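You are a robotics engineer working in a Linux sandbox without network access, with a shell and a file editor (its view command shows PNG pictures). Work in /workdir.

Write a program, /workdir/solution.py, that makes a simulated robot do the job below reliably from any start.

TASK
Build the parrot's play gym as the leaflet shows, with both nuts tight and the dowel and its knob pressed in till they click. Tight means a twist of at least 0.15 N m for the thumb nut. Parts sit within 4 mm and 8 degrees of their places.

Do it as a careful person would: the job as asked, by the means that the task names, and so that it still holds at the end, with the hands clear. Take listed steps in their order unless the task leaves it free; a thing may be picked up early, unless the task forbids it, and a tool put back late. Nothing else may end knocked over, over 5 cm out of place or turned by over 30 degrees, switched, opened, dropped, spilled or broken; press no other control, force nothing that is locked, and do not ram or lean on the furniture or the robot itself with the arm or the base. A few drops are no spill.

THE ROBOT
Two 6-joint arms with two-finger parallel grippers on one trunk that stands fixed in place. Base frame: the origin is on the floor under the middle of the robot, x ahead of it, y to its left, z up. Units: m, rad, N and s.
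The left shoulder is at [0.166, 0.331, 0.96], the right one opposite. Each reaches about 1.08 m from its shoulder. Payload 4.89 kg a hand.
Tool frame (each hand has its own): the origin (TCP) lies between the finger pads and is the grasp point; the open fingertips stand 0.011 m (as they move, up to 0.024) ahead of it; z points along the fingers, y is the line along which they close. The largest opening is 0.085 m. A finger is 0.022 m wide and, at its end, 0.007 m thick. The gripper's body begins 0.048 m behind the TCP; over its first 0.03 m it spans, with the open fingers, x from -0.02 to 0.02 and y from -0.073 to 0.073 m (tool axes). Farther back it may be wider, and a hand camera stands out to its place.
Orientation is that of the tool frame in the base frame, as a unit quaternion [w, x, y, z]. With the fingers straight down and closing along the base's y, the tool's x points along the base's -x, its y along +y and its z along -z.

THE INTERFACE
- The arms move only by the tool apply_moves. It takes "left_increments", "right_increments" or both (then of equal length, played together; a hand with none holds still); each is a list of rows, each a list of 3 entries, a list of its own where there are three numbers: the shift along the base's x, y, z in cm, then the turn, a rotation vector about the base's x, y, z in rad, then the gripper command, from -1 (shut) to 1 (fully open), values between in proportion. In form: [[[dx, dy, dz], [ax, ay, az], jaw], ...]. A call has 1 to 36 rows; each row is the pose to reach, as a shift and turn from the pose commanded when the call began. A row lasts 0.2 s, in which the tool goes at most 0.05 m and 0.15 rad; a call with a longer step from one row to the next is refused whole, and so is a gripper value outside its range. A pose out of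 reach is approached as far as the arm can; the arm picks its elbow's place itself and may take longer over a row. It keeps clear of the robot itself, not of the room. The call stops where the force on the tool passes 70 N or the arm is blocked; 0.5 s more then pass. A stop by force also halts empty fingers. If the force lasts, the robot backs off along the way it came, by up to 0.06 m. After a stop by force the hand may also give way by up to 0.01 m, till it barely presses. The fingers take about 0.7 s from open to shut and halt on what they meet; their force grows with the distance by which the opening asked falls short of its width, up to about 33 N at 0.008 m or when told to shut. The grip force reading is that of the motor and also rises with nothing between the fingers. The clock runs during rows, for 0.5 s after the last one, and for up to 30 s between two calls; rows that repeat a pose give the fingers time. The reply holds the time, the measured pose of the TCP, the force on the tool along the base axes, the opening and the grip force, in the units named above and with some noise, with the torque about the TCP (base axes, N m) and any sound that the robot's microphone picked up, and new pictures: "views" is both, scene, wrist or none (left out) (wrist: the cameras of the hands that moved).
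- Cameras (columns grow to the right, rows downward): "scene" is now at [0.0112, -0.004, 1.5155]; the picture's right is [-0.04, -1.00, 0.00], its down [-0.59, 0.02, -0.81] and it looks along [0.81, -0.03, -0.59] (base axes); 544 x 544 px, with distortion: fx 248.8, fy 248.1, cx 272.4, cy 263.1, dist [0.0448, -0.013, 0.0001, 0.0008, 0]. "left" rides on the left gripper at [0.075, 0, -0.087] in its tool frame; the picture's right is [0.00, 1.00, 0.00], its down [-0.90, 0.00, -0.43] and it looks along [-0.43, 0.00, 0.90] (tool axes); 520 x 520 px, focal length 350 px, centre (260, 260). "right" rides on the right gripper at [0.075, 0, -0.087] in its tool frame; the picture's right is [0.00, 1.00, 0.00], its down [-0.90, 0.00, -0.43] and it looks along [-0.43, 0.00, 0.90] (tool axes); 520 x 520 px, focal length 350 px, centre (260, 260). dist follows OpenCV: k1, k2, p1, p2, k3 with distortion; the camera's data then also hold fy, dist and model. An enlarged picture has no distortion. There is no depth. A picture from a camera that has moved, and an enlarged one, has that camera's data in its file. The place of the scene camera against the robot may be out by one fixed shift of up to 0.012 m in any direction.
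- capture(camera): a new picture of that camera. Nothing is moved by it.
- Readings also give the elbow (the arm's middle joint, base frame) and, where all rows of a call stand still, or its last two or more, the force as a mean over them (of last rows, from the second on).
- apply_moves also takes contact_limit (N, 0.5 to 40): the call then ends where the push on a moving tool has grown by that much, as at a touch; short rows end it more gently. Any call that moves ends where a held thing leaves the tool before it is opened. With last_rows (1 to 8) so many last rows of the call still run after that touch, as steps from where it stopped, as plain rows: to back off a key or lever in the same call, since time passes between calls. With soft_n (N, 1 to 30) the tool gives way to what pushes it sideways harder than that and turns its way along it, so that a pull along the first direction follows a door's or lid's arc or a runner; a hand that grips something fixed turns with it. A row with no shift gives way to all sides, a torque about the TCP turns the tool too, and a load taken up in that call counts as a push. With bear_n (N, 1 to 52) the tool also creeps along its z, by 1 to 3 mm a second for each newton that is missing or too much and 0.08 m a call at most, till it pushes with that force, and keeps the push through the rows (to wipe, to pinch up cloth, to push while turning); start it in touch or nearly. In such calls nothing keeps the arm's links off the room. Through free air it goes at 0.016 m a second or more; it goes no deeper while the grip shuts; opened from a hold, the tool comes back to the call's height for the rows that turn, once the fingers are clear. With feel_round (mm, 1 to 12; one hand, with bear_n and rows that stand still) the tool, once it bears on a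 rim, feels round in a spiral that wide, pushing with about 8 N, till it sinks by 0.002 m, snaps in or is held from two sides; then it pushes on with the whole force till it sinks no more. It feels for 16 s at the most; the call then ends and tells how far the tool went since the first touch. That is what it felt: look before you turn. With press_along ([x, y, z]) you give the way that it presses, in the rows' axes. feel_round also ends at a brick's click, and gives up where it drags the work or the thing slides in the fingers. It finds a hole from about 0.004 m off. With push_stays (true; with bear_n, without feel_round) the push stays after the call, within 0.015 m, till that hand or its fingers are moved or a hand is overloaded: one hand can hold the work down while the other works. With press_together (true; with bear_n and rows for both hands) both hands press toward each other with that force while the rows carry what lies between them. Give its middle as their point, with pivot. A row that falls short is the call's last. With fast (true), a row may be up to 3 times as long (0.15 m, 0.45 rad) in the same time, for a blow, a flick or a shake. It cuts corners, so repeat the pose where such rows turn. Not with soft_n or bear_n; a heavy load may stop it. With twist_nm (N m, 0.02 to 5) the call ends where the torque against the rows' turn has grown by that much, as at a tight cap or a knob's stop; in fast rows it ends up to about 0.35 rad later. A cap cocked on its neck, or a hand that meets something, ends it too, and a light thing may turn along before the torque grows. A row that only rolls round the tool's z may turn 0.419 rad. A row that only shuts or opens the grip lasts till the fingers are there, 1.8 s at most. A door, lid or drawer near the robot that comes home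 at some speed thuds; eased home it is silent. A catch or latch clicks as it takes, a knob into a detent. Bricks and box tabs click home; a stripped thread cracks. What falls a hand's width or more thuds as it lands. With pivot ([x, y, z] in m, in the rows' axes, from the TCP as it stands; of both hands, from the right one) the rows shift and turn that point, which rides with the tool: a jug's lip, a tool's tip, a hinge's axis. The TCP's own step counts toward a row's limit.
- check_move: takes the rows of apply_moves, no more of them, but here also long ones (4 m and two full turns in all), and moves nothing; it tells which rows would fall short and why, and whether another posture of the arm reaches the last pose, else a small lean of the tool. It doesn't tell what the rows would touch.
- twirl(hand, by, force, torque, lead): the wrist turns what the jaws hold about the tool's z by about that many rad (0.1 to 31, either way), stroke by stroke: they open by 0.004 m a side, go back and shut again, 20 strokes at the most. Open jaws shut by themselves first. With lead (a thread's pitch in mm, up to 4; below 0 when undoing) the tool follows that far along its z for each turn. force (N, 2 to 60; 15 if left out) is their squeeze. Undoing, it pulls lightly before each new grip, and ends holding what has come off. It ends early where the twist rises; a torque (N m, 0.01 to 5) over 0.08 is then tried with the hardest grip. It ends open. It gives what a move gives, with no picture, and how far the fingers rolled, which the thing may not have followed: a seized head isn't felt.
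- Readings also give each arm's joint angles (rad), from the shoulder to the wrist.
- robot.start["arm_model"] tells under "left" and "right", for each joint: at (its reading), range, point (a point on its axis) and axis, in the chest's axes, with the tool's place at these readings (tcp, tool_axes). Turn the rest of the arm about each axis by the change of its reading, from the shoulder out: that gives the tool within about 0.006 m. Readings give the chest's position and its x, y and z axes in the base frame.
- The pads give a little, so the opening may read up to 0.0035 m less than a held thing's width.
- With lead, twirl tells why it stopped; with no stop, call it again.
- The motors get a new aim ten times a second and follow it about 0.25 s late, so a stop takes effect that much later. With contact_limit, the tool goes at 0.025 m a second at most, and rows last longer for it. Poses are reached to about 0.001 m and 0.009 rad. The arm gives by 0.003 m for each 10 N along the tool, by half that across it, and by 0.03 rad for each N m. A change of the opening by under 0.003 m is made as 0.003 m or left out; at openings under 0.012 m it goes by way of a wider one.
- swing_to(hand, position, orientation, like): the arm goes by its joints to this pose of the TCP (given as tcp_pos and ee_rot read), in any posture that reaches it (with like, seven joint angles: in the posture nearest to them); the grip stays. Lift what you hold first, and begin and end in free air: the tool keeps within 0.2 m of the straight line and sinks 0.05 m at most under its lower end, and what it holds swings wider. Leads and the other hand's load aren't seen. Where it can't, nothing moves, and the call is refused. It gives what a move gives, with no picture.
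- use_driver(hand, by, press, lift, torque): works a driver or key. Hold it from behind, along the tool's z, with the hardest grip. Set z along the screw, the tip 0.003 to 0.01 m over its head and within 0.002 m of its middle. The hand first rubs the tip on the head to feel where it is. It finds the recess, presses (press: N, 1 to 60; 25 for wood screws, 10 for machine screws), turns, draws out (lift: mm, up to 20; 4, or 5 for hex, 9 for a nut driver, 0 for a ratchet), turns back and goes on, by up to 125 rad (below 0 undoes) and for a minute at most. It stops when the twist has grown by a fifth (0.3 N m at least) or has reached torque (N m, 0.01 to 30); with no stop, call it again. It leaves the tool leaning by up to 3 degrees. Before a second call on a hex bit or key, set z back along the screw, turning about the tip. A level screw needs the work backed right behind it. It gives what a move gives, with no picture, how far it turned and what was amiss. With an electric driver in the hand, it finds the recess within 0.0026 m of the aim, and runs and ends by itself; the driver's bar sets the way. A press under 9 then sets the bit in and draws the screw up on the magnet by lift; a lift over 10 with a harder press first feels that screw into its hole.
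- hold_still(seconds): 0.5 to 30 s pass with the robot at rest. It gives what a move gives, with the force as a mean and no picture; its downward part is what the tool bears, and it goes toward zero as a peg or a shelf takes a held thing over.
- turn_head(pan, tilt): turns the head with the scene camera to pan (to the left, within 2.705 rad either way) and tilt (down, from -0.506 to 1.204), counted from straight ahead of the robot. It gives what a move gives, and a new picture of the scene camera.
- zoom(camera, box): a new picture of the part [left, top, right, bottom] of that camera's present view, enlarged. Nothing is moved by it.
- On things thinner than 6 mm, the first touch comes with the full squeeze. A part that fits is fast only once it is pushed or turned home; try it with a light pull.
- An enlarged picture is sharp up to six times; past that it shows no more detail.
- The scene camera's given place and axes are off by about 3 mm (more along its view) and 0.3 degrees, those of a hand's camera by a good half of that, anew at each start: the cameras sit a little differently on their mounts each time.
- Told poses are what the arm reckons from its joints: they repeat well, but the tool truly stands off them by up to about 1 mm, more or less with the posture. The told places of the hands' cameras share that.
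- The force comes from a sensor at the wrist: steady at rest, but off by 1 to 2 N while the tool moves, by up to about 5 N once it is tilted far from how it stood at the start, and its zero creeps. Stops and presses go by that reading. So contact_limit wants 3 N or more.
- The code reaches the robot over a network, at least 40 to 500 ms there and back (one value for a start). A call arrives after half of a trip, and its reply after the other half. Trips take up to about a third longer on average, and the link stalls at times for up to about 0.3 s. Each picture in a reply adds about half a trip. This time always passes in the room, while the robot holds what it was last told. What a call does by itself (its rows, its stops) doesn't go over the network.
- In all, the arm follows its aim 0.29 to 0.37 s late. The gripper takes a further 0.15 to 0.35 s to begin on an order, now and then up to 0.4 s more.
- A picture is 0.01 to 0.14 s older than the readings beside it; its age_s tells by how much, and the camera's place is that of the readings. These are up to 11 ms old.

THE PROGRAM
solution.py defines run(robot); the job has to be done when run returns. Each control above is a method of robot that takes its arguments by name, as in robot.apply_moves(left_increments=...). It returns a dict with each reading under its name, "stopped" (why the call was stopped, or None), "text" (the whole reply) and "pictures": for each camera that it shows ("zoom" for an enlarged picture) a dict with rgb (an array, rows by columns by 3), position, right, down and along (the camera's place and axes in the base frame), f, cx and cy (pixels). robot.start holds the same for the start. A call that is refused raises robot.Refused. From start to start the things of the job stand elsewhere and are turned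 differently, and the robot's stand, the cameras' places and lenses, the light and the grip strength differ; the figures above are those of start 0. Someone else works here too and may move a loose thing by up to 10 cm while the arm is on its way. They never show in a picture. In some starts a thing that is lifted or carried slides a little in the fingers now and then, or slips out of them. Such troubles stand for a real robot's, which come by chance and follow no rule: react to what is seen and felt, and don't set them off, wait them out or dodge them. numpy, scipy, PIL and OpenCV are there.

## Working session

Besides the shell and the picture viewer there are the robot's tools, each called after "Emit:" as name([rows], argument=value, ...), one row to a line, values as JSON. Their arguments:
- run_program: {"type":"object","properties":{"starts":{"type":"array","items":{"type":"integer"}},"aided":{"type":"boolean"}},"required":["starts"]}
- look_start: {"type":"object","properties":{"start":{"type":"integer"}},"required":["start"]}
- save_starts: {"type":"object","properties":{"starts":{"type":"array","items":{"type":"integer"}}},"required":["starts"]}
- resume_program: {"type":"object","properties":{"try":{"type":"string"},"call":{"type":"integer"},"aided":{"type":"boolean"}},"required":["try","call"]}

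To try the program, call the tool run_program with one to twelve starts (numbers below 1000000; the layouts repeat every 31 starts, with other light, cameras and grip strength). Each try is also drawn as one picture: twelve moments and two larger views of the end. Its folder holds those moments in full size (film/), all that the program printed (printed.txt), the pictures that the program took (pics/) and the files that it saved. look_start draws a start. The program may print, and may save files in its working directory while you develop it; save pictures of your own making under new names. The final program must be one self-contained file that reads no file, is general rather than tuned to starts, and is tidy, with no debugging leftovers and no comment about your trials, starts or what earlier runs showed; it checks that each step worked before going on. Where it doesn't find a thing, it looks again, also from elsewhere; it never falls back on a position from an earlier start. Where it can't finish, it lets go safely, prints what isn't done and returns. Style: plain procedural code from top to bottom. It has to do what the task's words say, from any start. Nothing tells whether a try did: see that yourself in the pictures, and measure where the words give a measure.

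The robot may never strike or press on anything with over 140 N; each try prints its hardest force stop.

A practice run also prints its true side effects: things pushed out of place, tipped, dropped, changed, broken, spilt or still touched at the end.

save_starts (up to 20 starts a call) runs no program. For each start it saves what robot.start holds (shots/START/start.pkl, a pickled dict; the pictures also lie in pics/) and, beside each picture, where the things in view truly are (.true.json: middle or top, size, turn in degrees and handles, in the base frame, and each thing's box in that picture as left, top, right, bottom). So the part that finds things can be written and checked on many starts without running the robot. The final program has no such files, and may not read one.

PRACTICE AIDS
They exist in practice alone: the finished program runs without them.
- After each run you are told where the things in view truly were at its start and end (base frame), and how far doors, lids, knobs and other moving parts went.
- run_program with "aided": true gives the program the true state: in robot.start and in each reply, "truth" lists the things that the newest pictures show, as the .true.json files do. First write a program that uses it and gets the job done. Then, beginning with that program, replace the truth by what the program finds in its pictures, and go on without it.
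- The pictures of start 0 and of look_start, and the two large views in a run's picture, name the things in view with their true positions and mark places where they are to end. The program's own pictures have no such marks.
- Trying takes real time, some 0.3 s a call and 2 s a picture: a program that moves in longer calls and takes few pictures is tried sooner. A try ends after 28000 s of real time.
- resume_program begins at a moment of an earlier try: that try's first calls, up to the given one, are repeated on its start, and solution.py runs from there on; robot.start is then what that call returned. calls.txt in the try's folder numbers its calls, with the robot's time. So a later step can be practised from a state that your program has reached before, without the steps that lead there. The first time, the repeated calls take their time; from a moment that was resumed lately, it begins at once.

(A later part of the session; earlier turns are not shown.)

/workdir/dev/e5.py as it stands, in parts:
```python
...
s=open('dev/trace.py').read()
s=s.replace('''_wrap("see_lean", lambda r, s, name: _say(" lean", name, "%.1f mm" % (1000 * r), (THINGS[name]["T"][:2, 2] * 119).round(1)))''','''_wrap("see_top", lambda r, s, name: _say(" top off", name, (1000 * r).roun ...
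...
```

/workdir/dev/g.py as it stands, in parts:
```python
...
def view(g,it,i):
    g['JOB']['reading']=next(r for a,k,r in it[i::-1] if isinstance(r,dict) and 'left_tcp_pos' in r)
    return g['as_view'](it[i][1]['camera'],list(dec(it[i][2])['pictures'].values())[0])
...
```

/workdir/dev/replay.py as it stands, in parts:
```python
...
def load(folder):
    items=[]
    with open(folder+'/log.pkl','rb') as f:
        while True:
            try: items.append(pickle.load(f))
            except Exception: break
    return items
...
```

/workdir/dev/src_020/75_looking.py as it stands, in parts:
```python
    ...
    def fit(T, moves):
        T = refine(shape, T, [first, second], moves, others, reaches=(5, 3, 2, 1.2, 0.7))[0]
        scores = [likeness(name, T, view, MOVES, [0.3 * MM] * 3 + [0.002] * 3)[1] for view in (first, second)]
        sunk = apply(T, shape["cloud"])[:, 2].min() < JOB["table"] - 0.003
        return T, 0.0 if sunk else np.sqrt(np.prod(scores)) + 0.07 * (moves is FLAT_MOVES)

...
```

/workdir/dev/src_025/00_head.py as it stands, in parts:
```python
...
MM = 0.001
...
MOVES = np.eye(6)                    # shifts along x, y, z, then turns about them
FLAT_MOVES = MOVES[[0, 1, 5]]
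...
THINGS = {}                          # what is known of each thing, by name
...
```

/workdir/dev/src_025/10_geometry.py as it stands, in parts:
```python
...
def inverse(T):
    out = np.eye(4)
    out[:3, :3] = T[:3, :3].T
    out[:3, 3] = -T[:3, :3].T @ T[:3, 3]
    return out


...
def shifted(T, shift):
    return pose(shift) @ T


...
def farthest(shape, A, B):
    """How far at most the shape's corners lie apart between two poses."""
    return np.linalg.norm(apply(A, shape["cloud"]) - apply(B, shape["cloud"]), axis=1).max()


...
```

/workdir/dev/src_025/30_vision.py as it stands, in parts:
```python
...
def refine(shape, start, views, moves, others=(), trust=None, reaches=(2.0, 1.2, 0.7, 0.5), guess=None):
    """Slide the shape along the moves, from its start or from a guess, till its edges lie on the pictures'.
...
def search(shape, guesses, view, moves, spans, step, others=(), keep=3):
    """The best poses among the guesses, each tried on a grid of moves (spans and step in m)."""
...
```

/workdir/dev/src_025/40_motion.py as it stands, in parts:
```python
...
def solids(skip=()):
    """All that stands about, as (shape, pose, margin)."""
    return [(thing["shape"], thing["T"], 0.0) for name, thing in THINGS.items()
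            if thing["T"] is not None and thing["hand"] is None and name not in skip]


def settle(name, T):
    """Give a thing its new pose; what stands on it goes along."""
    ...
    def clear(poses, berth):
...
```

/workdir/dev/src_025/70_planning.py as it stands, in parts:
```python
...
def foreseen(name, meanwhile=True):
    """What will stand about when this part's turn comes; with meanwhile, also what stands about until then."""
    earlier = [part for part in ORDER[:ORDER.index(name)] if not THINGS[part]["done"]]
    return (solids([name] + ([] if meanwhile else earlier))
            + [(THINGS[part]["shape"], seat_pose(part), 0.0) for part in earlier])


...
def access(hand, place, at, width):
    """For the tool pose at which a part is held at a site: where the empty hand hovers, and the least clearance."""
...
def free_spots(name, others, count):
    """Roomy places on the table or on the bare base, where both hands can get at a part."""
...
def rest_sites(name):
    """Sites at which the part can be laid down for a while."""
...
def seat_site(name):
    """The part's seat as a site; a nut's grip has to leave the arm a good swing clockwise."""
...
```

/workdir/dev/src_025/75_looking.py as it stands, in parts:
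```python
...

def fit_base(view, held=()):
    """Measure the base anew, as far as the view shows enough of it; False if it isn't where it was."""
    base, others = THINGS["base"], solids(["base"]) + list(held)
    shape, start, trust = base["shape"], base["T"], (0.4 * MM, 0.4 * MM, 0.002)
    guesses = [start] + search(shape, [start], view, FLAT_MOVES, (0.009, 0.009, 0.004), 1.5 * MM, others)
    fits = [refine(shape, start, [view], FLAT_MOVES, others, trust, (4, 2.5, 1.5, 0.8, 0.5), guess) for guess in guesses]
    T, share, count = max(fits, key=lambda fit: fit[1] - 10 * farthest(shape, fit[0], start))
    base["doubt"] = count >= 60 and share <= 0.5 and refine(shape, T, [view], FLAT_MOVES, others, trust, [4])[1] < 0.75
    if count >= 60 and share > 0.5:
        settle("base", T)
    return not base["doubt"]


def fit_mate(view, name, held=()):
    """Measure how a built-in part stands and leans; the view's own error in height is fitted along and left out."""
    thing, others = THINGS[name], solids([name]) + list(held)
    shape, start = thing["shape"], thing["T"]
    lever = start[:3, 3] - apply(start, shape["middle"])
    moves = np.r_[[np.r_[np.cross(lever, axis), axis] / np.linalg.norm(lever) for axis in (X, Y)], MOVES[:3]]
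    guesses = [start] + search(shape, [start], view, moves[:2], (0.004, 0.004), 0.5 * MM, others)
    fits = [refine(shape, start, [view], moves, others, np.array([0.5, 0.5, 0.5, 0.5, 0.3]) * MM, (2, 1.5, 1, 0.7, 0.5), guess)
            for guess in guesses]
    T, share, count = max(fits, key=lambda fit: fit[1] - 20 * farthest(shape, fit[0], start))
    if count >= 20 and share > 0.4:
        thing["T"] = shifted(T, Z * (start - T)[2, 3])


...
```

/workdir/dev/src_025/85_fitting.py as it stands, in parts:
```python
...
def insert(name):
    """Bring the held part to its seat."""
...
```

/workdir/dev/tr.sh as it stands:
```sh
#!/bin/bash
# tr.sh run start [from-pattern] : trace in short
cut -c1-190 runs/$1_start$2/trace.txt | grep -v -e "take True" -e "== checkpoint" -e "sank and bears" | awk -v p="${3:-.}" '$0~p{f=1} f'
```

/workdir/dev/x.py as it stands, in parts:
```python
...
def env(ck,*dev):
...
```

```bash
cd /workdir && cat dev/calviews.py dev/t_base.py; ls /tmp/cal_* | head -30; sed -n 1,200p src/30_vision.py
```

```text
"""calviews.py run... : keep the calibration's views of these runs"""
import sys,copy; sys.path.insert(0,'dev')
from replay import *
def first_items(folder,n=60):
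    items=[]
    with open(folder+'/log.pkl','rb') as f:
        while len(items)<n:
            try: items.append(pickle.load(f))
            except Exception: break
    return items
import replay; replay.load=first_items
for run in sys.argv[1:]:
    g=source(); R=Replay('runs/'+run)
    def cal(views):
        for v in views:
            for k in list(v):
                if isinstance(k,tuple) or k in('tints','off tint'): del v[k]
        things={n:{k:v for k,v in t.items() if k!='shape' or n in('leaflet','rack')} for n,t in g['THINGS'].items()}
        truth=[t for t in R.start.get('truth',[]) if 'base' in t['name']]
        pickle.dump((views,things,{k:v for k,v in g['JOB'].items() if k!='robot'},truth),open(f'/tmp/cal_{run}.pkl','wb')); raise End('ok')
    g['calibrate']=cal
    try: g['run'](R)
    except End as e: print(run,e,flush=True)
"""t_base.py run... : calibrate anew, then follow the base through all the hands' pictures of an aided run"""
import sys,copy,os; sys.path.insert(0,'dev')
from g import *
def source_dir(dd):
    g={}
    for f in sorted(glob.glob(dd+'/*.py')): exec(compile(open(f).read(),f,'exec'),g)
    return g
def load_cal(run,g):
    views,things,job,truth=pickle.load(open(f'/tmp/cal_{run}.pkl','rb'))
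    g['THINGS'].clear()
    for n,t in things.items():
        t.setdefault('shape',None); t['shape']=t['shape'] or g['shapes']()[t['kind']]; g['THINGS'][n]=t
    g['JOB'].update(job); return views,truth
for run in sys.argv[2:]:
    it=load('runs/'+run); cks=sorted(int(os.path.basename(f)[:-4]) for f in glob.glob(f'runs/{run}/ck/*.pkl'))
    tr=open(f'runs/{run}/trace.txt').read().splitlines()
    at=sorted({int(l[1:].split()[0]) for l in tr if ' in hand ' in l or ' inspect ' in l})
    for dd in sys.argv[1].split(','):
        g=source_dir(dd); views,_=load_cal(run,g); TH=g['THINGS']; g['calibrate'](views); B=TH['base']['T']
        print(run,dd,*[np.r_[T[:3,3]*1000,np.degrees(g['turn_between'](np.eye(4),T))] for c,T in g['JOB']['correction'].items() if c!='scene'],'z %.1f'%(1000*B[2,3]))
        errs=[]; tol=[]; ck=None; last=None
        for i in at:
            a,k,r=it[i]
            if a not in('capture','zoom') or k['camera']=='scene': continue
            c=max([c for c in cks if c<=i] or cks[:1])
            if c!=ck:
                ck=c; things=pickle.load(open(f'runs/{run}/ck/{c}.pkl','rb'))[0]
                for n,t in things.items():
                    if t['kind'] in g['shapes'](): t['shape']=g['shapes']()[t['kind']]
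                old=things['base']['T']; TH.update(things)
                if g['farthest'](TH['base']['shape'],old,B)>0.012: B=g['pose']([*old[:2,3],B[2,3]])@g['spin'](g['Z'],g['heading'](old))
                g['settle']('base',B)
            v=view(g,it,i); held=[(g['make_shape']([g['box']((-25,25),(-20,20),(-10,35))]),v['tool'],0.0)]
            B0=B; ok=g['fit_base'](v,held); B=TH['base']['T']
            if str(i) in os.environ.get('SHOW','').split(','):
                print(i,d(g,B0,B)); cv2.imwrite(f'/tmp/show_{run}_{i}.png',overlay(g,v,[(TH['base']['shape'],B0),(TH['base']['shape'],B)],k=2,others=g['solids'](['base'])+held))
            if os.environ.get('TOL'):
                sh=TH['base']['shape']; ot=g['solids'](['base'])+held
                def both(T):
                    gs=[T]+g['search'](sh,[T],v,g['FLAT_MOVES'],(0.009,0.009,0.004),0.0015,ot)
                    f=max([g['refine'](sh,T,[v],g['FLAT_MOVES'],ot,(4e-4,4e-4,0.002),(4,2.5,1.5,0.8,0.5),x) for x in gs],key=lambda f:f[1]-10*g['farthest'](sh,f[0],T))
                    return f[1],g['refine'](sh,f[0],[v],g['FLAT_MOVES'],ot,(4e-4,4e-4,0.002),(4,))[1],f[2]
                a=np.random.rand()*6.28; sft=np.array([np.cos(a),np.sin(a),0])*np.random.uniform(0.02,0.08)
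                x=both(B); g['settle']('base',g['shifted'](B,sft)); ot=g['solids'](['base'])+held; y=both(TH['base']['T']); g['settle']('base',B)
                tol.append([i,*x,*y])
            t=[t for t in r.get('truth',[]) if 'base' in t['name']]
            if t and not ok: print('   False at',i,((g['apply'](B,TH['base']['shape']['middle'])[:2]-t[0]['centre'][:2])*1000),end=';')
            if t and ok: errs.append([i,*(g['apply'](B,TH['base']['shape']['middle'])[:2]-t[0]['centre'][:2])*1000])
        if tol:
            t=np.array(tol); t=t[t[:,3]>=60]; print('lowest true',t[np.argsort(t[:,1])[:9],:4].tolist().__repr__().replace('0000000','')[:0],*[x.round(2) for x in t[np.argsort(t[:,1])[:9],:4]]); t=t[t[:,6]>=60]; print('moved tight',np.percentile(t[:,4],[50,75,90,100]),'wide',np.percentile(t[:,5],[50,75,90,100]))
        e=np.array(errs); n=np.hypot(e[:,1],e[:,2])
        print('   n',len(e),'mean',e[:,1:].mean(0),'std',e[:,1:].std(0),'rms %.2f'%np.sqrt((n**2).mean()),'worst',[tuple(x.round(1).tolist()) for x in e[np.argsort(-n)[:4]]],flush=True)
/tmp/cal_017_start7.pkl
/tmp/cal_021_start6.pkl
/tmp/cal_022_start15.pkl
/tmp/cal_022_start4.pkl
/tmp/cal_022_start9.pkl
/tmp/cal_023_start0.pkl
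/tmp/cal_024_start10.pkl
/tmp/cal_024_start13.pkl
/tmp/cal_024_start3.pkl
# ---------------------------------------------------------------- fitting shapes to pictures

def project(view, points):
    """Pixels and depths of points."""
    p = (np.asarray(points, float) - view["T"][:3, 3]) @ view["T"][:3, :3]
    depth = np.maximum(p[..., 2], 1e-3)
    return p[..., :2] / depth[..., None] * view["f"] + view["centre"], depth


def on_level(view, pixels, z):
    """Where the rays through these pixels meet the level z."""
    xy = (np.asarray(pixels, float) - view["centre"]) / view["f"]
    rays = np.concatenate([xy, np.ones_like(xy[..., :1])], -1) @ view["T"][:3, :3].T
    return view["T"][:3, 3] + rays * ((z - view["T"][2, 3]) / np.minimum(rays[..., 2], -1e-3))[..., None]


def in_sight(view, points, others, margin=4):
    """Which points lie in the picture with none of the other solids before them."""
    pixels, _ = project(view, points)
    height, width = view["rgb"].shape[:2]
    seen = ((pixels > margin) & (pixels < [width - margin, height - margin])).all(1)
    eye = view["T"][:3, 3]
    for shape, T, grow in list(others) + view["before"]:
        middle = apply(T, shape["middle"])
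        ray = points - eye
        share = np.clip(ray @ (middle - eye) / (ray * ray).sum(1), 0, 1)
        near = seen & (np.linalg.norm(eye + share[:, None] * ray - middle, axis=1) < shape["size"] + grow)
        if near.any():
            back = inverse(T)
            seen[near] = ~hidden(shape, apply(back, points[near]), apply(back, eye), grow=grow)
    return seen


def outline(shape, T, view, others=()):
    """The shape's edges as the view should show them: points, pixels, normals, and which are its rim."""
    eye = apply(inverse(T), view["T"][:3, 3])
    to_eye = unit(eye - shape["points"])
    front_a, front_b = [(shape[face] * to_eye).sum(1) for face in ("face_a", "face_b")]
    rim = (front_a > 0) != (front_b > 0)
    keep = rim | (~shape["smooth"] & (np.minimum(front_a, front_b) > 0.12) & (shape["radius"] == 0))
    across = unit(np.cross(shape["tangent"], to_eye))
    across *= np.where((across * (shape["face_a"] + shape["face_b"])).sum(1) < 0, -1, 1)[:, None]
    keep &= np.abs((shape["tangent"] * to_eye).sum(1)) < 0.97
    points = (shape["points"] + shape["radius"][:, None] * across)[keep]
    clear = ~hidden(shape, points, eye, shape["owner"][keep], -0.1 * MM)
    points = apply(T, points)
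    clear &= in_sight(view, points, others)
    points = points[clear]
    pixels, depth = project(view, points)
    run = unit(project(view, points + 1e-4 * shape["tangent"][keep][clear] @ T[:3, :3].T)[0] - pixels)
    return dict(points=points, pixels=pixels, normals=run[:, ::-1] * [1, -1], scale=view["f"] / depth,
                rim=(rim & (shape["owner"] >= 0))[keep][clear])


def contrast(change, colour):
    """A change of colour as it counts for an edge: shade counts less than hue."""
    level = np.linalg.norm(colour, axis=-1, keepdims=True) + 1e-3
    shade = (change * colour).sum(-1, keepdims=True) * colour / level ** 2
    return (0.5 * shade + 1.6 * (change - shade)) / (level + 40)


def blurred(view, sigma):
    key = ("blur", max(0.7, round(sigma * 2) / 2))
    if key not in view:
        view[key] = cv2.GaussianBlur(view["rgb"].astype(np.float32), (0, 0), key[1])
    return view[key], key[1]


def edge_offsets(view, edges, reach):
    """For each edge sample: how far along its normal (m) the picture's edge lies, and how sure that is."""
    if not len(edges["points"]):
        return np.zeros(0), np.zeros(0)
    scale = np.median(edges["scale"])
    image, sigma = blurred(view, min(0.2 * reach * scale, 2.5))
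    half = max(reach * scale, 2.0)
    steps = np.arange(-int(half * 2) - 3, int(half * 2) + 4) * 0.5
    line = edges["pixels"][:, None] + steps[None, :, None] * edges["normals"][:, None]
    side = (edges["normals"][:, ::-1] * [1, -1])[:, None] * max(1.0, 0.6 * MM * scale)
    profile = sum(cv2.remap(image, (line + k * side).astype(np.float32), None, cv2.INTER_LINEAR,
                            borderMode=cv2.BORDER_REPLICATE) for k in (-1, 0, 1)) / 3
    colour = profile.mean(1, keepdims=True)
    strength = np.linalg.norm(contrast(profile[:, 4:] - profile[:, :-4], colour), axis=2) * np.hypot(sigma, 1.3)
    left, mid, right = strength[:, :-2], strength[:, 1:-1], strength[:, 2:]
    steps = steps[3:-3]
    worth = np.where((mid >= left) & (mid > right), mid, 0) * np.exp(-0.5 * (steps / half) ** 2)
    rows, best = np.arange(len(worth)), worth.argmax(1)
    a, b, c = left[rows, best], mid[rows, best], right[rows, best]
    offset = steps[best] + 0.25 * (a - c) / np.minimum(a - 2 * b + c, -1e-9)
    sure = np.clip((worth[rows, best] - 0.015) / 0.05, 0, 1)
    return np.where(sure > 0, offset, 0) / edges["scale"], sure


def pixel_rates(view, points, moves, about):
    """How the points' pixels run with each move (a shift and a turn about a point)."""
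    start = project(view, points)[0]
    return np.stack([project(view, points + 1e-5 * (move[:3] + np.cross(move[3:], points - about)))[0] - start
                     for move in moves], -1) / 1e-5


def moved(T, moves, amounts, about):
    total = amounts @ moves
    return shifted(turned(T, total[3:], about), total[:3])


def edge_rates(view, edges, moves, about):
    """How far each edge sample runs along its normal with each move."""
    return np.einsum("ni,nik->nk", edges["normals"] / edges["scale"][:, None],
                     pixel_rates(view, edges["points"], moves, about))


def edge_terms(view, edges, reach):
    """The offsets of the picture's edges within a reach (mm), their weights and their slack."""
    offsets, sure = edge_offsets(view, edges, reach * MM)
    return offsets, sure * np.where(edges["rim"], 1, 0.7), np.maximum(0.35 * reach * MM, 0.7 / edges["scale"])


def robust_step(rates, offsets, sure, slack, trust, amounts):
    """The step that best explains the offsets, strays counting little; and which of them it explains."""
    step = np.zeros(len(trust))
    for _ in range(6):
        weight = sure / (1 + ((offsets - rates @ step) / slack) ** 2) ** 2 / (0.8 * MM) ** 2
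        step = np.linalg.solve(rates.T @ (weight[:, None] * rates) + np.diag(trust ** -2.0),
                               rates.T @ (weight * offsets) - amounts / trust ** 2)
    return step, (sure > 0.2) & (np.abs(offsets - rates @ step) < np.maximum(0.5 * MM, 1.5 * slack))


def refine(shape, start, views, moves, others=(), trust=None, reaches=(2.0, 1.2, 0.7, 0.5), guess=None):
    """Slide the shape along the moves, from its start or from a guess, till its edges lie on the pictures'.

    trust gives, for each move, how far (m or rad) the start is expected to be out.
    Returns the pose, the share of its edges that were found, and how many were looked for."""
    T, about = start if guess is None else guess, apply(start, shape["middle"])
    amounts = np.linalg.lstsq(moves.T, np.r_[apply(T, shape["middle"]) - about, turn_between(start, T)], rcond=None)[0]
    trust = np.full(len(moves), 0.2) if trust is None else np.asarray(trust)
    for reach in reaches:
        outlines = [(view, outline(shape, T, view, others)) for view in views]
        if sum(len(edges["points"]) for _, edges in outlines) < 8:
            return T, 0.0, 0
        terms = [(edge_rates(view, edges, moves, about), *edge_terms(view, edges, reach)) for view, edges in outlines]
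        step, hits = robust_step(*map(np.concatenate, zip(*terms)), trust, amounts)
        amounts += step
        T = moved(start, moves, amounts, about)
    return T, hits.mean(), len(hits)


def edge_maps(view, sigma):
    """How strongly each pixel looks like an edge, for eight directions."""
    key = ("edges", max(1.0, round(sigma * 2) / 2))
    if key not in view:
        image, fine = blurred(view, 0.5 * key[1])
        gx, gy = [contrast(cv2.Sobel(image, -1, k, 1 - k) / 4, image) * np.hypot(fine, 1.3) for k in (1, 0)]
        xx, xy, yy = (gx * gx).sum(2), (gx * gy).sum(2), (gy * gy).sum(2)
        angles = np.arange(8) * np.pi / 8
        power = [np.sqrt(np.abs(np.cos(a) ** 2 * xx + np.sin(2 * a) * xy + np.sin(a) ** 2 * yy)) for a in angles]
        view[key] = np.array([cv2.GaussianBlur(np.clip((power[k] - 1.5 * power[k - 4]) / 0.09, 0, 1)
                                               .astype(np.float32), (0, 0), 0.6 * key[1]) for k in range(8)])
    return view[key]


def search(shape, guesses, view, moves, spans, step, others=(), keep=3):
    """The best poses among the guesses, each tried on a grid of moves (spans and step in m)."""
    levers = [1.0 if np.any(move[:3]) else shape["size"] for move in moves]
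    axes = [np.arange(-np.ceil(s / step), np.ceil(s / step) + 1) * step / l for s, l in zip(spans, levers)]
    grid = np.stack(np.meshgrid(*axes, indexing="ij"), -1).reshape(-1, len(moves))
    results = []
    for T in guesses:
        edges = outline(shape, T, view, others)
        if len(edges["points"]) < 8:
            continue
        few = np.linspace(0, len(edges["points"]) - 1, min(len(edges["points"]), 160)).astype(int)
        about = apply(T, shape["middle"])
        maps = edge_maps(view, step * view["f"] / project(view, about)[1])
        rates = pixel_rates(view, edges["points"][few], moves, about).astype(np.float32)
        spots = (edges["pixels"][few, :, None] + 0.5 + rates @ grid.T.astype(np.float32)).astype(int)
        way = np.round(np.arctan2(*edges["normals"][few].T[::-1]) * 8 / np.pi).astype(int) % 8
        score = maps[way[:, None], spots[:, 1].clip(0, maps.shape[1] - 1),
                     spots[:, 0].clip(0, maps.shape[2] - 1)].sum(0) / (len(few) + 10)
        for _ in range(1 + (keep - 1) // len(guesses)):
            best = grid[score.argmax()]
            results.append((score.max(), moved(T, moves, best, about)))
            score[np.linalg.norm((grid - best) * levers, axis=1) < 2.5 * step] = 0
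    return [T for _, T in sorted(results, key=lambda r: -r[0])[:keep]]
```

```bash
cd /workdir && cat dev/g.py dev/replay.py && cat > dev/t_aim.py <<'E'
"""t_aim.py srcdirs run... : redo the looks before each insertion; error of the aim = (part believed - true) - (seat believed - true)"""
import sys,copy,os,re,collections; sys.path.insert(0,'dev')
from g import *
def source_dir(dd):
    g={}
    for f in sorted(glob.glob(dd+'/*.py')): exec(compile(open(f).read(),f,'exec'),g)
    return g
NM={'post':'perch post','perch':'long perch','side':'ladder side','cup':'feed cup'}
def truth_of(t,truth,m):
    c=[u for u in truth if u['name']==NM.get(t['kind']) or (t['kind'] not in NM and t['colour'] in u['name'] and (t['kind'] in u['name'] or t['kind']=='hexagon'))]
    if not c: return None
    u=min(c,key=lambda u:np.linalg.norm(m-u['centre']))
    return np.array(u['centre']) if np.linalg.norm(m-u['centre'])<0.012 else None
KINDS=os.environ.get('KINDS','post,side,perch,cup').split(',')
res=collections.defaultdict(list)
for run in sys.argv[2:]:
    it=load('runs/'+run); tr=open(f'runs/{run}/trace.txt').read().splitlines()
    jobs=[]; name=None
    for l in tr:
        n=int(l[1:].split()[0])
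        if '== checkpoint' in l: name=l.split('checkpoint ')[1]; ck=n; views=[]; bad=False
        elif name is None: continue
        elif 'MISHAP' in l or 'STAGE' in l or 'DROP' in l: bad=True
        elif ' in hand ' in l: views.append(n)
        elif ' inspect ' in l and 'True' in l and not bad: jobs.append((name,ck,views,n))
    for dd in sys.argv[1].split(','):
        g=source_dir(dd); TH=g['THINGS']
        for name,ck,views,last in jobs:
            things,job,_=pickle.load(open(f'runs/{run}/ck/{ck}.pkl','rb'))
            if things[name]['kind'] not in KINDS or not views: continue
            for t in things.values():
                if t['kind'] in g['shapes'](): t['shape']=g['shapes']()[t['kind']]
            TH.clear(); TH.update(things); g['JOB'].update(job); t=TH[name]
            # the grip as it was planned: from the pose at the look before taking
            i=next(int(l[1:].split()[0]) for l in tr if ' sight '+name in l and int(l[1:].split()[0])>ck)
            j=next(int(l[1:].split()[0]) for l in tr if ' take True' in l and int(l[1:].split()[0])>i)
            g['sight'](view(g,it,i),name); hand=it[i][1]['camera']
            g['JOB']['reading']=it[j-1][2]; held=g['inverse'](g['tool'](hand))@t['T']
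            v=view(g,it,views[-1]); S=g['seat_pose'](name)
            K=g['KINDS'][t['kind']]
            held=min((held@U@F for U in K['turns'] for F in K['flips']),key=lambda H:np.linalg.norm(g['turn_between'](v['tool']@H,S)))
            t.update(hand=hand,in_hand=held,on=None)
            try:
                for k in views:
                    v=view(g,it,k); g['look']=lambda h:v
                    g['size_up'](hand,name,True)
            except g['Mishap'] as e: print(run,name,e); continue
            mid=t['shape']['middle']; m=g['apply'](t['T'],mid); s=g['apply'](g['seat_pose'](name),mid)
            a,b=truth_of(t,it[k][2]['truth'],m),truth_of(t,it[last][2]['truth'],s)
            if a is None or b is None: continue
            e=1000*((m-a)-(s-b))[:2]; tilt=np.degrees(np.arccos(-v['tool'][2,2]))
            res[dd,t['kind']+('*' if tilt>25 else '')].append([*e,run,name])
for (dd,k),v in sorted(res.items(),key=lambda x:x[0][::-1]):
    e=np.array([x[:2] for x in v]); n=np.hypot(*e.T)
    print(k,dd,len(e),'mean',e.mean(0).round(2),'std',e.std(0).round(2),'rms %.2f'%np.sqrt((n**2).mean()),'worst',[(v[i][2][1:],*e[i].round(1).tolist()) for i in np.argsort(-n)[:3]])
E
rm -rf /tmp/vA && cp -r src /tmp/vA && python - <<'E'
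import re
p='/tmp/vA/75_looking.py'; s=open(p).read()
old=s[s.index('def fit_base'):s.index('def fit_mate')]
new='''def fit_base(view, held=()):
    """Measure the base anew, as far as the view shows enough of it; False if it isn't where it was."""
    base, others = THINGS["base"], solids(["base"]) + list(held)
    shape, start, moves, trust = base["shape"], base["T"], MOVES[[0, 1, 2, 5]], (0.4 * MM, 0.4 * MM, 0.4 * MM, 0.002)
    guesses = [start] + search(shape, [start], view, FLAT_MOVES, (0.009, 0.009, 0.004), 1.5 * MM, others)
    fits = [refine(shape, start, [view], moves, others, trust, (4, 2.5, 1.5, 0.8, 0.5), guess) for guess in guesses]
    T, share, count = max(fits, key=lambda fit: fit[1] - 10 * farthest(shape, fit[0], start))
    base["doubt"] = count >= 60 and share <= 0.5 and refine(shape, T, [view], moves, others, trust, [4])[1] < 0.75
    if count >= 60 and share > 0.5:
        settle("base", shifted(T, Z * (start - T)[2, 3]))
    return not base["doubt"]


'''
open(p,'w').write(s.replace(old,new))
E
export OMP_NUM_THREADS=1; time python dev/t_aim.py src,/tmp/vA 025_start32 025_start36 025_start37 025_start38 025_start39 022_start4 022_start9 022_start15 023_start0 021_start6
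```

```text
import sys,copy; sys.path.insert(0,'dev')
from replay import *
np.set_printoptions(precision=2, suppress=True, linewidth=170)
RUNS=['020_start4','020_start9','020_start15','018_start2','018_start3','018_start4','018_start6','018_start8','017_start5','017_start7']
def cases(fn,runs=RUNS,name=None,g=None):
    g=g or source()
    for run in runs:
        recs=[r for r in pickle.load(open(f'runs/{run}/grab.pkl','rb')) if r['fn']==fn and (name is None or r['name'] and name in r['name'])]
        if not recs: continue
        it=load('runs/'+run)
        class R: start=dec(it[0][2])
        g['set_up'](R)
        g['it']=it
        for r in recs:
            setup(g,r,it)
            yield run,g,r,(view(g,it,r['n']) if it[r['n']][0] in ('capture','zoom') else None)
def setup(g,r,it):
    TH=g['THINGS']
    for n,t in r['things'].items():
        t=dict(t)
        if n!='leaflet': t['shape']=g['shapes']()[t['kind']]
        TH[n]=dict(TH.get(n,{}),**t)
    g['JOB'].update(copy.deepcopy(r['job']))
    g['JOB']['reading']=next(x for a,k,x in it[r['n']::-1] if isinstance(x,dict) and 'left_tcp_pos' in x)
def view(g,it,i):
    g['JOB']['reading']=next(r for a,k,r in it[i::-1] if isinstance(r,dict) and 'left_tcp_pos' in r)
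    return g['as_view'](it[i][1]['camera'],list(dec(it[i][2])['pictures'].values())[0])
def d(g,A,B): return "(%4.1f %4.1f %4.1f|%4.1f %4.1f %4.1f)" % (*((B[:3, 3] - A[:3, 3]) * 1000), *np.degrees(g['turn_between'](A, B)))
def overlay(g,view,items,box=None,k=3,others=()):
    im=cv2.resize(view['rgb'][...,::-1].copy(),None,fx=k,fy=k,interpolation=cv2.INTER_CUBIC)
    for (shape,T),col in zip(items,[(255,0,255),(0,255,255),(255,255,0),(0,0,255)]*5):
        for p in g['outline'](shape,T,view,others)['pixels']: cv2.circle(im,tuple(np.round((p*k+(k-1)/2)*16).astype(int)),14,col,-1,cv2.LINE_AA,4)
    if view['camera']!='scene': im=im[::-1,::-1]
    if box: x,y,w,h=box; im=im[y*k:(y+h)*k,x*k:(x+w)*k]
    return im.copy()
import pickle, sys, cv2, numpy as np, glob
class Refused(Exception): pass
class End(BaseException): pass
def load(folder):
    items=[]
    with open(folder+'/log.pkl','rb') as f:
        while True:
            try: items.append(pickle.load(f))
            except Exception: break
    return items
def dec(r):
    if isinstance(r,dict) and r.get('pictures'):
        r=dict(r,pictures={c:dict(p,rgb=cv2.imdecode(np.frombuffer(p['rgb'],np.uint8),1)) for c,p in r['pictures'].items()})
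    return r
class Replay:
    offline=True; Refused=Refused
    def __init__(self,folder,first=1):
        self.items=load(folder); self.start=dec(self.items[0][2]); self.i=first
    def __getattr__(self,action):
        def f(**k):
            if self.i>=len(self.items): raise End('log ended')
            a,kk,r=self.items[self.i]
            if a!=action: raise End(f'diverged at {self.i}: {a} vs {action}')
            self.i+=1
            if isinstance(r,str): raise Refused(r)
            return dec(r)
        return f
def source(*dev):
    g={}
    for f in sorted(glob.glob('/workdir/src/*.py'))+list(dev):
        exec(compile(open(f).read(),f,'exec'),g)
    return gTraceback (most recent call last):
  File "/workdir/dev/t_aim.py", line 30, in <module>
    if things[name]['kind'] not in KINDS or not views: continue
       ~~~~~~^^^^^^
KeyError: 'stock'

real	0m54.126s
user	0m50.410s
sys	0m1.803s
```

```bash
cd /workdir && sed -i "s/if things\[name\]\['kind'\] not in KINDS or not views/if name not in things or things[name]['kind'] not in KINDS or not views/" dev/t_aim.py && export OMP_NUM_THREADS=1; (python dev/t_aim.py src 025_start32 025_start36 025_start37 025_start38 025_start39 022_start4 022_start9 022_start15 023_start0 021_start6 > /tmp/a1.txt 2>&1 &  python dev/t_aim.py /tmp/vA 025_start32 025_start36 025_start37 025_start38 025_start39 022_start4 022_start9 022_start15 023_start0 021_start6 > /tmp/a2.txt 2>&1; wait); cat /tmp/a1.txt /tmp/a2.txt | sort -s -k1,1
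```

```text
cup src 5 mean [ 0.47 -0.17] std [0.27 0.54] rms 0.79 worst [('25_start38', 0.9, -0.7), ('25_start37', 0.4, 0.8), ('25_start39', 0.5, -0.4)]
cup /tmp/vA 5 mean [ 0.49 -0.19] std [0.35 0.58] rms 0.86 worst [('25_start38', 1.1, -0.8), ('25_start37', 0.4, 0.8), ('25_start39', 0.6, -0.5)]
cup* src 2 mean [0.94 0.68] std [0.05 0.17] rms 1.18 worst [('22_start15', 0.9, 0.9), ('22_start4', 1.0, 0.5)]
cup* /tmp/vA 2 mean [0.63 0.63] std [0.27 0.22] rms 0.96 worst [('22_start15', 0.9, 0.9), ('22_start4', 0.4, 0.4)]
perch src 4 mean [0.12 0.95] std [0.53 0.27] rms 1.13 worst [('22_start4', 1.0, 1.3), ('25_start32', -0.3, 1.1), ('25_start39', -0.3, 0.9)]
perch /tmp/vA 4 mean [0.06 1.09] std [0.55 0.33] rms 1.26 worst [('22_start4', 1.0, 1.6), ('25_start32', -0.3, 1.2), ('25_start39', -0.4, 0.8)]
post src 7 mean [1.09 0.09] std [0.7 0.5] rms 1.39 worst [('22_start4', 2.4, 0.8), ('25_start32', 1.5, 0.1), ('25_start37', 1.3, -0.6)]
post /tmp/vA 7 mean [1.1  0.09] std [0.72 0.51] rms 1.41 worst [('22_start4', 2.4, 0.8), ('25_start32', 1.5, 0.1), ('25_start37', 1.3, -0.6)]
post* src 8 mean [ 0.5  -0.19] std [0.76 0.63] rms 1.12 worst [('22_start9', 1.5, -1.0), ('22_start15', 1.6, -0.4), ('25_start37', -0.1, -1.3)]
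post* /tmp/vA 8 mean [ 0.42 -0.11] std [0.77 0.66] rms 1.10 worst [('22_start9', 1.5, -1.0), ('25_start37', -0.7, -1.2), ('25_start38', 1.0, 0.6)]
side src 16 mean [-0.18  0.23] std [0.52 0.46] rms 0.75 worst [('25_start32', -1.0, 0.9), ('22_start15', 1.0, -0.5), ('22_start9', -0.8, 0.5)]
side /tmp/vA 16 mean [-0.28  0.11] std [0.58 0.47] rms 0.80 worst [('25_start32', -1.3, 0.6), ('22_start15', 1.0, -0.5), ('22_start15', -0.2, -1.1)]
```

```bash
cd /workdir && ls runs/025_start33/ck && cat > /tmp/b.py <<'E'
import sys; sys.path.insert(0,'dev')
from x import *
g=env('runs/025_start33/ck/82.pkl'); globals().update({k:v for k,v in g.items() if not k.startswith('__')})
name='right post'; t=THINGS[name]
print(t['hand'], (inverse(t['in_hand'])[:3,3]*1000).round(1), inverse(t['in_hand'])[:3,:3].round(2))
sites=list(rest_sites(name)); print(len(sites), free_spots(name,foreseen(name),6))
for s in sites[:400]:
    c=s['costs'][t['hand']]
    if np.isfinite(c).any():
        k=c[0].argmin(); at=s['at'][0,k]
        print(g['_m'](name,s['T']), c.min().round(1), g['_desc'](t['hand'],at), access(t['hand'],s,at,t['width'])[1])
s=seat_site(name); print(s['costs'], [g['_desc']('left',a) for a in s['at'][0]])
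s=sites[0]; print([ (g['_desc']('left',a), a[2,3].round(3)) for a in s['at'][0]])
E
python /tmp/b.py 2>&1 | tail -40
```

```text
33.pkl
82.pkl
left [-13.5  -0.6  72.7] [[-0.64 -0.01  0.77]
 [-0.    1.    0.01]
 [-0.77  0.   -0.64]]
16 [array([0.725 , 0.    , 0.7401]), array([ 0.725 , -0.075 ,  0.7401]), array([0.725 , 0.075 , 0.7401]), array([ 0.7   , -0.15  ,  0.7401]), array([0.825 , 0.    , 0.7651]), array([ 0.825 , -0.075 ,  0.7651])]
{'left': array([[inf, inf, inf, inf]]), 'right': array([[inf, inf, inf, inf]])} ['t50 a-7 undr s0.805', 't50 a83 undr s1.069', 't50 a173 undr s9.000', 't50 a-97 undr s0.868']
[('t40 a-121 over s0.689', np.float64(0.765)), ('t90 a-170 undr s9.000', np.float64(0.75)), ('t140 a-119 undr s9.000', np.float64(0.738)), ('t90 a-70 undr s9.000', np.float64(0.752))]
```

```bash
cd /workdir && for r in 017_start4 018_start4 018_start6 020_start15 022_start15 024_start10 024_start13 024_start3 025_start36 025_start37 025_start32 020_start4 020_start9 017_start3; do echo "== $r"; grep -B3 "feel_round" runs/$r/trace.txt | grep -v -e "^--" -e "sank and" -e " base " -e " mate " -e "in hand" | cut -c1-170; done 2>&1 | head -120
```

```text
== 017_start4
[39 122s]  lower short 14.0 dF [1.5 0.3 1.2] stopped
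[40 124s]  bear 10 {} d(-1.0 -0.7 -11.0 | -0.1 0.2 -0.0) F[ 2.1 -1.9  0. ] T[0.16 0.24 0.18] o22.0 short 2.9
[41 142s]   text: the left tool went since the first touch: [-0.0001, -0.0034, -0.0011]
[41 142s]  bear 12 {'feel_round': 4} d(0.0 -3.6 -4.6 | 0.0 -1.0 0.1) F[ 6.4 -2.8  7.5] T[ 0.22 -0.12  0.14] o22.0 short -1.4
== 018_start4
[40 123s]  bear 10 {} d(-0.9 0.2 -0.3 | 0.0 -0.7 0.1) F[ 3.5 -0.5  9.1] T[0.25 0.08 0.29] o22.0 short 13.4
[41 126s]   text: the left tool went since the first touch: [-0.0003, -0.0007, -0.0141]
[41 126s]  bear 12 {'feel_round': 4} d(-0.1 -0.7 -14.1 | 0.2 1.3 -0.4) F[ 2.3 -1.5  2. ] T[0.16 0.33 0.21] o22.0 short -1.1
== 018_start6
[54 161s]  bear 10 {} d(-1.0 0.0 -0.4 | 0.1 -0.7 0.0) F[ 2.4  2.3 10.1] T[-0.07 -0.25 -0.09] o21.9 short 13.4
[55 165s]   text: the left tool went since the first touch: [0.0015, 0.0007, -0.0139]
[55 165s]  bear 12 {'feel_round': 4} d(1.8 0.6 -13.7 | -0.9 1.9 0.5) F[0.3 0.6 0.5] T[-0.11  0.04 -0.03] o21.9 short -0.8
== 020_start15
[117 334s]  bear 10 {} d(-0.4 -0.1 -0.4 | -0.0 -0.4 -0.3) F[-1.4  0.3  8.8] T[ 0.07  0.13 -0.09] o22.0 short 10.6
[118 342s]   text: the left tool went since the first touch: [0.0028, 0.0025, -0.0073]
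[118 342s]  bear 12 {'feel_round': 4} d(2.8 2.6 -7.2 | -1.9 0.7 0.4) F[-0.8 -0.1  1.6] T[0.05 0.   0.04] o22.0 short 3.2
== 022_start15
[59 158s]  bear 10 {} d(-0.5 0.0 -0.2 | 0.0 -0.4 0.0) F[1.2 0.2 9.1] T[ 0.11 -0.32  0.04] o22.0 short 13.9
[60 162s]   text: the left tool went since the first touch: [0.0014, -0.0001, -0.0146]
[60 162s]  bear 12 {'feel_round': 4} d(1.4 0.0 -15.0 | 0.0 1.5 0.6) F[-1.   0.7  0.6] T[ 0.02 -0.09  0.03] o22.0 short -1.6
== 024_start10
[131 397s]  bear 10 {} d(0.1 -0.2 0.0 | -0.1 -0.3 -0.0) F[-3.8  2.3  9.5] T[-0.08  0.25 -0.18] o22.0 short 16.3
[132 401s]   text: the left tool went since the first touch: [-0.0012, 0.0002, -0.0158]
[132 401s]  bear 12 {'feel_round': 4} d(-1.4 0.1 -15.8 | 0.1 -1.6 0.1) F[0.7 2.  1.4] T[-0.13  0.04 -0.17] o22.0 short 1.0
[416 1108s]  lower short 8.3 dF [-0.2  0.   0.5] stopped
[417 1111s]  bear 10 {} d(-0.1 -0.2 -0.1 | 0.3 -0.0 0.1) F[ 0.9 -0.1 10. ] T[0.02 0.06 0.15] o26.0 short 8.3
[418 1128s]   text: the right tool went since the first touch: [0.0002, 0.0011, 0.0001]
[418 1128s]  bear 12 {'feel_round': 4} d(0.1 1.0 0.4 | -0.3 0.2 -0.2) F[ 0.1 -1.1  9.5] T[-0.01  0.04  0.1 ] o26.0 short 8.6
== 024_start13
[58 152s]  lower short 15.4 dF [1.6 0.2 0.5] stopped
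[59 154s]  bear 10 {} d(-0.7 -0.4 -6.7 | -0.1 0.3 -0.2) F[ 3.5  0.5 -1.6] T[-0.18 -0.05 -0.04] o22.0 short 8.6
[60 172s]   text: the left tool went since the first touch: [0.0015, -0.0018, -0.0021]
[60 172s]  bear 12 {'feel_round': 4} d(0.7 -1.8 -10.1 | 0.4 -0.5 -0.3) F[2.4 3.3 6.5] T[ 0.02 -0.24 -0.02] o22.0 short -1.3
[476 1411s]  bear 10 {} d(-0.8 -0.3 -0.7 | 0.5 -0.3 0.1) F[-2.1  1.7  9.5] T[ 0.12 -0.15  0.03] o12.2 short 9.4
[477 1416s]   text: the left tool went since the first touch: [-0.0004, 0.0007, -0.0104]
[477 1416s]  bear 12 {'feel_round': 4} d(-0.3 0.7 -10.2 | -0.8 0.4 1.0) F[ 0.5  0.2 -0.2] T[ 0.04 -0.09  0.03] o12.2 short -1.0
== 024_start3
[44 123s]  lower short 2.2 dF [-0.1 -0.2  1. ] stopped
[45 125s]  bear 10 {} d(-0.4 0.3 0.0 | -0.1 -0.2 -0.0) F[-0.2  1.1 10.4] T[-0.14  0.08 -0.04] o22.0 short 2.2
[46 142s]   text: the left tool went since the first touch: [-0.0002, 0.0008, -0.0013]
[46 142s]  bear 12 {'feel_round': 4} d(-0.1 0.9 -1.1 | -0.3 -0.2 -0.2) F[ 1.1 -1.1  8.5] T[-0.28 -0.12 -0.04] o22.0 short 1.1
== 025_start36
[48 172s]  bear 10 {} d(-0.3 -0.4 -0.4 | 0.0 -0.5 0.0) F[3.2 1.4 8.7] T[-0.08 -0.28 -0.1 ] o22.1 short 13.7
[49 176s]   text: the left tool went since the first touch: [0.0021, 0.0008, -0.0142]
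[49 176s]  bear 12 {'feel_round': 4} d(2.1 0.8 -14.1 | -1.3 2.8 0.1) F[-0.3  0.6  1.1] T[-0.15  0.   -0.06] o22.1 short -1.2
[276 883s]  bear 10 {} d(0.8 0.0 -1.3 | 0.1 -0.3 0.1) F[3.  0.  8.4] T[ 0.02 -0.12 -0.02] o11.9 short 9.9
[277 886s]   text: the left tool went since the first touch: [-0.0019, 0.0, -0.0095]
[277 886s]  bear 12 {'feel_round': 4} d(-1.9 -0.2 -9.7 | -0.1 -0.7 -0.0) F[-0.4  0.3  1.9] T[-0.01  0.05 -0.01] o11.9 short 0.4
== 025_start37
[367 982s]  bear 10 {} d(0.2 -0.1 0.0 | 0.1 0.2 0.0) F[0.  0.3 9.3] T[0.09 0.39 0.01] o12.0 short 11.7
[368 987s]   text: the left tool went since the first touch: [-0.001, 0.0003, -0.0121]
[368 987s]  bear 12 {'feel_round': 4} d(-0.7 0.3 -12.2 | -0.9 -5.1 0.2) F[ 0.3 -0.5  0.5] T[0.1  0.02 0.03] o12.0 short 1.9
== 025_start32
[377 994s]  bear 10 {} d(0.8 -0.2 -7.7 | -0.3 -0.4 0.1) F[-0.5  0.6  9.9] T[-0.13 -0.12  0.09] o14.0 short 5.0
[378 997s]   text: the left tool went since the first touch: [-0.0007, -0.0007, -0.0084]
[378 997s]  bear 12 {'feel_round': 4} d(-0.8 -0.6 -8.3 | 3.7 -0.2 -0.5) F[-0.9  0.8 -0.1] T[-0.09 -0.09  0.01] o13.7 short -3.2
== 020_start4
[95 232s]  lower short 24.6 dF [-0.4 -0.6  1.4] stopped
[96 234s]  bear 10 {} d(0.0 0.0 -0.1 | 0.0 0.0 0.0) F[-0.1  0.1 10.2] T[-0.02  0.12 -0.04] o18.0 short 24.5
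[97 251s]   text: the left tool went since the first touch: [0.0004, 0.0011, 0.0001]
[97 251s]  bear 12 {'feel_round': 4} d(0.4 1.0 0.2 | -0.2 0.1 -0.0) F[ 0.1 -0.5  6.5] T[-0.01  0.12 -0.04] o18.0 short 24.7
[445 1113s]  bear 10 {} d(-0.2 -0.1 0.0 | 0.1 -0.2 0.1) F[-1.2 -0.3 11. ] T[0.27 0.22 0.14] o10.0 short 18.6
[446 1119s]   text: the left tool went since the first touch: [-0.0038, -0.001, -0.01]
[446 1119s]  bear 12 {'feel_round': 4} d(-3.8 -1.1 -10.1 | -0.5 0.2 -0.0) F[ 0.1 -0.7  1.7] T[0.09 0.15 0.08] o10.0 short 8.5
== 020_start9
[512 1160s]  bear 10 {} d(-0.4 -0.1 -0.1 | 0.1 -0.5 0.0) F[-1.7  1.1 10.5] T[ 0.05 -0.2   0.04] o9.9 short 17.7
[513 1165s]   text: the left tool went since the first touch: [-0.0024, -0.0004, -0.0104]
[513 1165s]  bear 12 {'feel_round': 4} d(-2.2 -0.2 -10.3 | -1.0 0.7 -0.4) F[ 0.4  0.4 -0.1] T[-0.01 -0.13  0.02] o9.9 short 7.2
== 017_start3
[177 472s]  lower short 7.5 dF [1.3 0.6 1.8] stopped
[178 474s]  bear 10 {} d(-0.2 0.0 -0.1 | 0.2 -0.2 -0.1) F[-0.5  1.1  9.3] T[-0.24  0.02 -0.05] o27.2 short 7.5
[179 491s]   text: the right tool went since the first touch: [0.0011, -0.0073, -0.0028]
[179 491s]  bear 12 {'feel_round': 4} d(1.3 -7.3 -3.0 | 1.0 0.2 0.6) F[-1.   6.8  8. ] T[ 0.25  0.04 -0.04] o25.9 short 4.6
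```

```bash
cd /workdir && for s in 32 36 37 38 39; do echo "== $s"; dev/tr.sh 025 $s | grep -E "MISHAP|STAGE|ASKEW|SHIFT|None|False|tight|top off|threaded|STOP|locate|heard|has moved|drawn" | grep -v -e "threaded True calls [12] " | cut -c1-150; done
```

```text
== 32
[164 467s]  tight True after 63 calls F[-0.2  0.3  0.1] T[-0.03 -0.03  0.01] o37.3 short 0.0
[265 740s]  tight True after 83 calls F[ 0.4 -1.1 -0.6] T[0.13 0.03 0.06] o36.0 short 0.0
[399 1042s]   text: heard: snap
[406 1054s]  top off dowel [-4.7 -0.7 -0. ]
[417 1078s]  top off dowel [ 1.5  0.  -0. ]
[535 1386s]   text: heard: snap
[540 1395s]  top off green knob [-1.5 -1.6 -0. ]
[549 1415s]  top off green knob [-0.  -0.1 -0. ]
== 36
[32 100s]  locate front cup True (987 -278 759 y-4 l4) None ERR(117.1 -34.5 1.1 t0)
[164 531s]  tight True after 59 calls F[-0.1  0.   0.3] T[ 0.01 -0.01  0.  ] o35.7 short 0.0
[237 790s]  tight True after 55 calls F[-1.1  0.3  0.8] T[-0.04 -0.16 -0.04] o36.4 short 0.0
[370 1109s]   text: heard: snap
[379 1132s]  top off dowel [-3.   0.1 -0. ]
[390 1159s]  top off dowel [ 0.4 -0.6 -0. ]
[509 1490s]   text: heard: snap
[515 1502s]  top off green knob [ 0.4 -1.   0. ]
== 37
[30 63s] plan EARLY front cup right c4.0 t30 a11 undr s0.782 -> t30 a15 undr s0.504 STAGE(700.0 -75.0 739.5 y0.0 l0.0) grip [-5. -1. 44.] (0s)
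[98 228s]   STOP stopped in row 5 (left hand): the held thing left the tool; the commanded pose is now the measured one
[98 228s] MISHAP in play the perch has slipped out of the fingers
[104 246s]  locate perch True (678 35 751 y174 l90) None ERR(-0.7 -0.1 -0.5 t90)
[112 278s]   STOP stopped in row 4 (right hand): the held thing left the tool; the commanded pose is now the measured one
[112 278s] MISHAP in play the perch has slipped out of the fingers
[118 298s]  locate perch True (678 35 751 y172 l90) None ERR(-0.7 -0.2 -0.5 t90)
[137 354s] plan left nut right c4.3 t0 a0 undr s0.756 -> t0 a0 undr s0.680 STAGE(675.0 75.0 739.5 y0.0 l0.0) grip [ 0.  0. 27.] (19s)
[241 657s]  tight True after 79 calls F[ 0.5 -0.4  0. ] T[0.06 0.11 0.  ] o36.0 short 0.0
[330 908s]  tight True after 71 calls F[ 1.1 -0.8  0.1] T[0.09 0.19 0.08] o36.0 short 0.0
[461 1173s]   text: heard: snap
[470 1195s]  top off dowel [-1.4  0.1 -0. ]
[587 1478s]  threaded True calls 3 F[ 1.  -0.5  0.5] T[ 0.08  0.07 -0.03] o23.7 short 0.7 of 14.0
[594 1492s]   text: heard: snap
[599 1502s]  top off green knob [-1.3  0.4 -0. ]
== 38
[70 169s] plan perch left c4.1 t0 a0 undr s0.650 -> t0 a0 undr s0.717 STAGE(811.8 82.2 765.0 y87.1 l0.0) grip [ 0.  0. 30.] (1s)
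[192 472s]  tight True after 79 calls F[-0.3  0.4  1. ] T[-0.05  0.02 -0.05] o34.8 short 0.0
[298 768s]  tight True after 88 calls F[-0.6 -0.8  0.5] T[ 0.03  0.   -0.04] o37.2 short 0.0
[434 1033s]   text: heard: snap
[442 1046s]  top off dowel [ 0.4  1.1 -0. ]
[561 1325s]   text: heard: snap
[566 1334s]  top off green knob [-0.3 -0.6 -0. ]
== 39
[34 91s]  locate green rung True (1039 324 749 y26 l0) None ERR(-1.6 -0.1 0.3 t0)
[180 485s]  tight True after 71 calls F[1.1 0.6 0.1] T[-0.1   0.17 -0.02] o37.1 short 0.0
[281 761s]  tight True after 83 calls F[-0.3 -0.2  1.8] T[-0.02 -0.01 -0.04] o36.0 short 0.0
[363 924s] plan green rung left c4.3 t31 a-52 undr s0.793 -> t31 a-18 undr s0.644 STAGE(725.0 -125.0 749.3 y60.0 l0.0) grip [-3.  4. 22.] (0s)
[365 931s]  sight green rung False d(0.0 0.0 0.0 | 0.0 0.0 0.0) ERR(-64.6 -8.1 0.3 t0)
[365 931s] MISHAP in take the green rung is not where it was
[371 945s]  locate green rung True (1103 333 749 y26 l0) None ERR(-0.8 1.0 0.3 t0)
[371 945s] plan green rung None
[371 945s] plan SHIFT green rung None
[371 945s] plan SHIFT green rung left c6.0 t50 a-34 over s0.801 -> t50 a30 over s0.488 STAGE(675.0 150.0 749.3 y120.0 l0.0) grip [ 0. 10. 18.] (0s)
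[371 945s] plan ASKEW green rung 0.026999999999999996
[438 1100s]   text: heard: snap
[446 1114s]  top off dowel [-2.4  0.9 -0. ]
[457 1136s]  top off dowel [ 0.1  0.5 -0. ]
[525 1332s]   STOP stopped in row 4 (right hand): the held thing left the tool; the commanded pose is now the measured one
[525 1332s] MISHAP in play the yellow wheel has slipped out of the fingers
[531 1342s]  locate yellow wheel True (762 -236 748 y-6 l0) None ERR(-0.7 -0.4 -0.2 t0)
[583 1472s]  threaded True calls 4 F[-1.5  0.   0.6] T[ 0.09 -0.31 -0.03] o23.2 short 0.3 of 14.0
[591 1494s]   text: heard: snap
[596 1503s]  top off green knob [-1.5 -0.2 -0. ]
```

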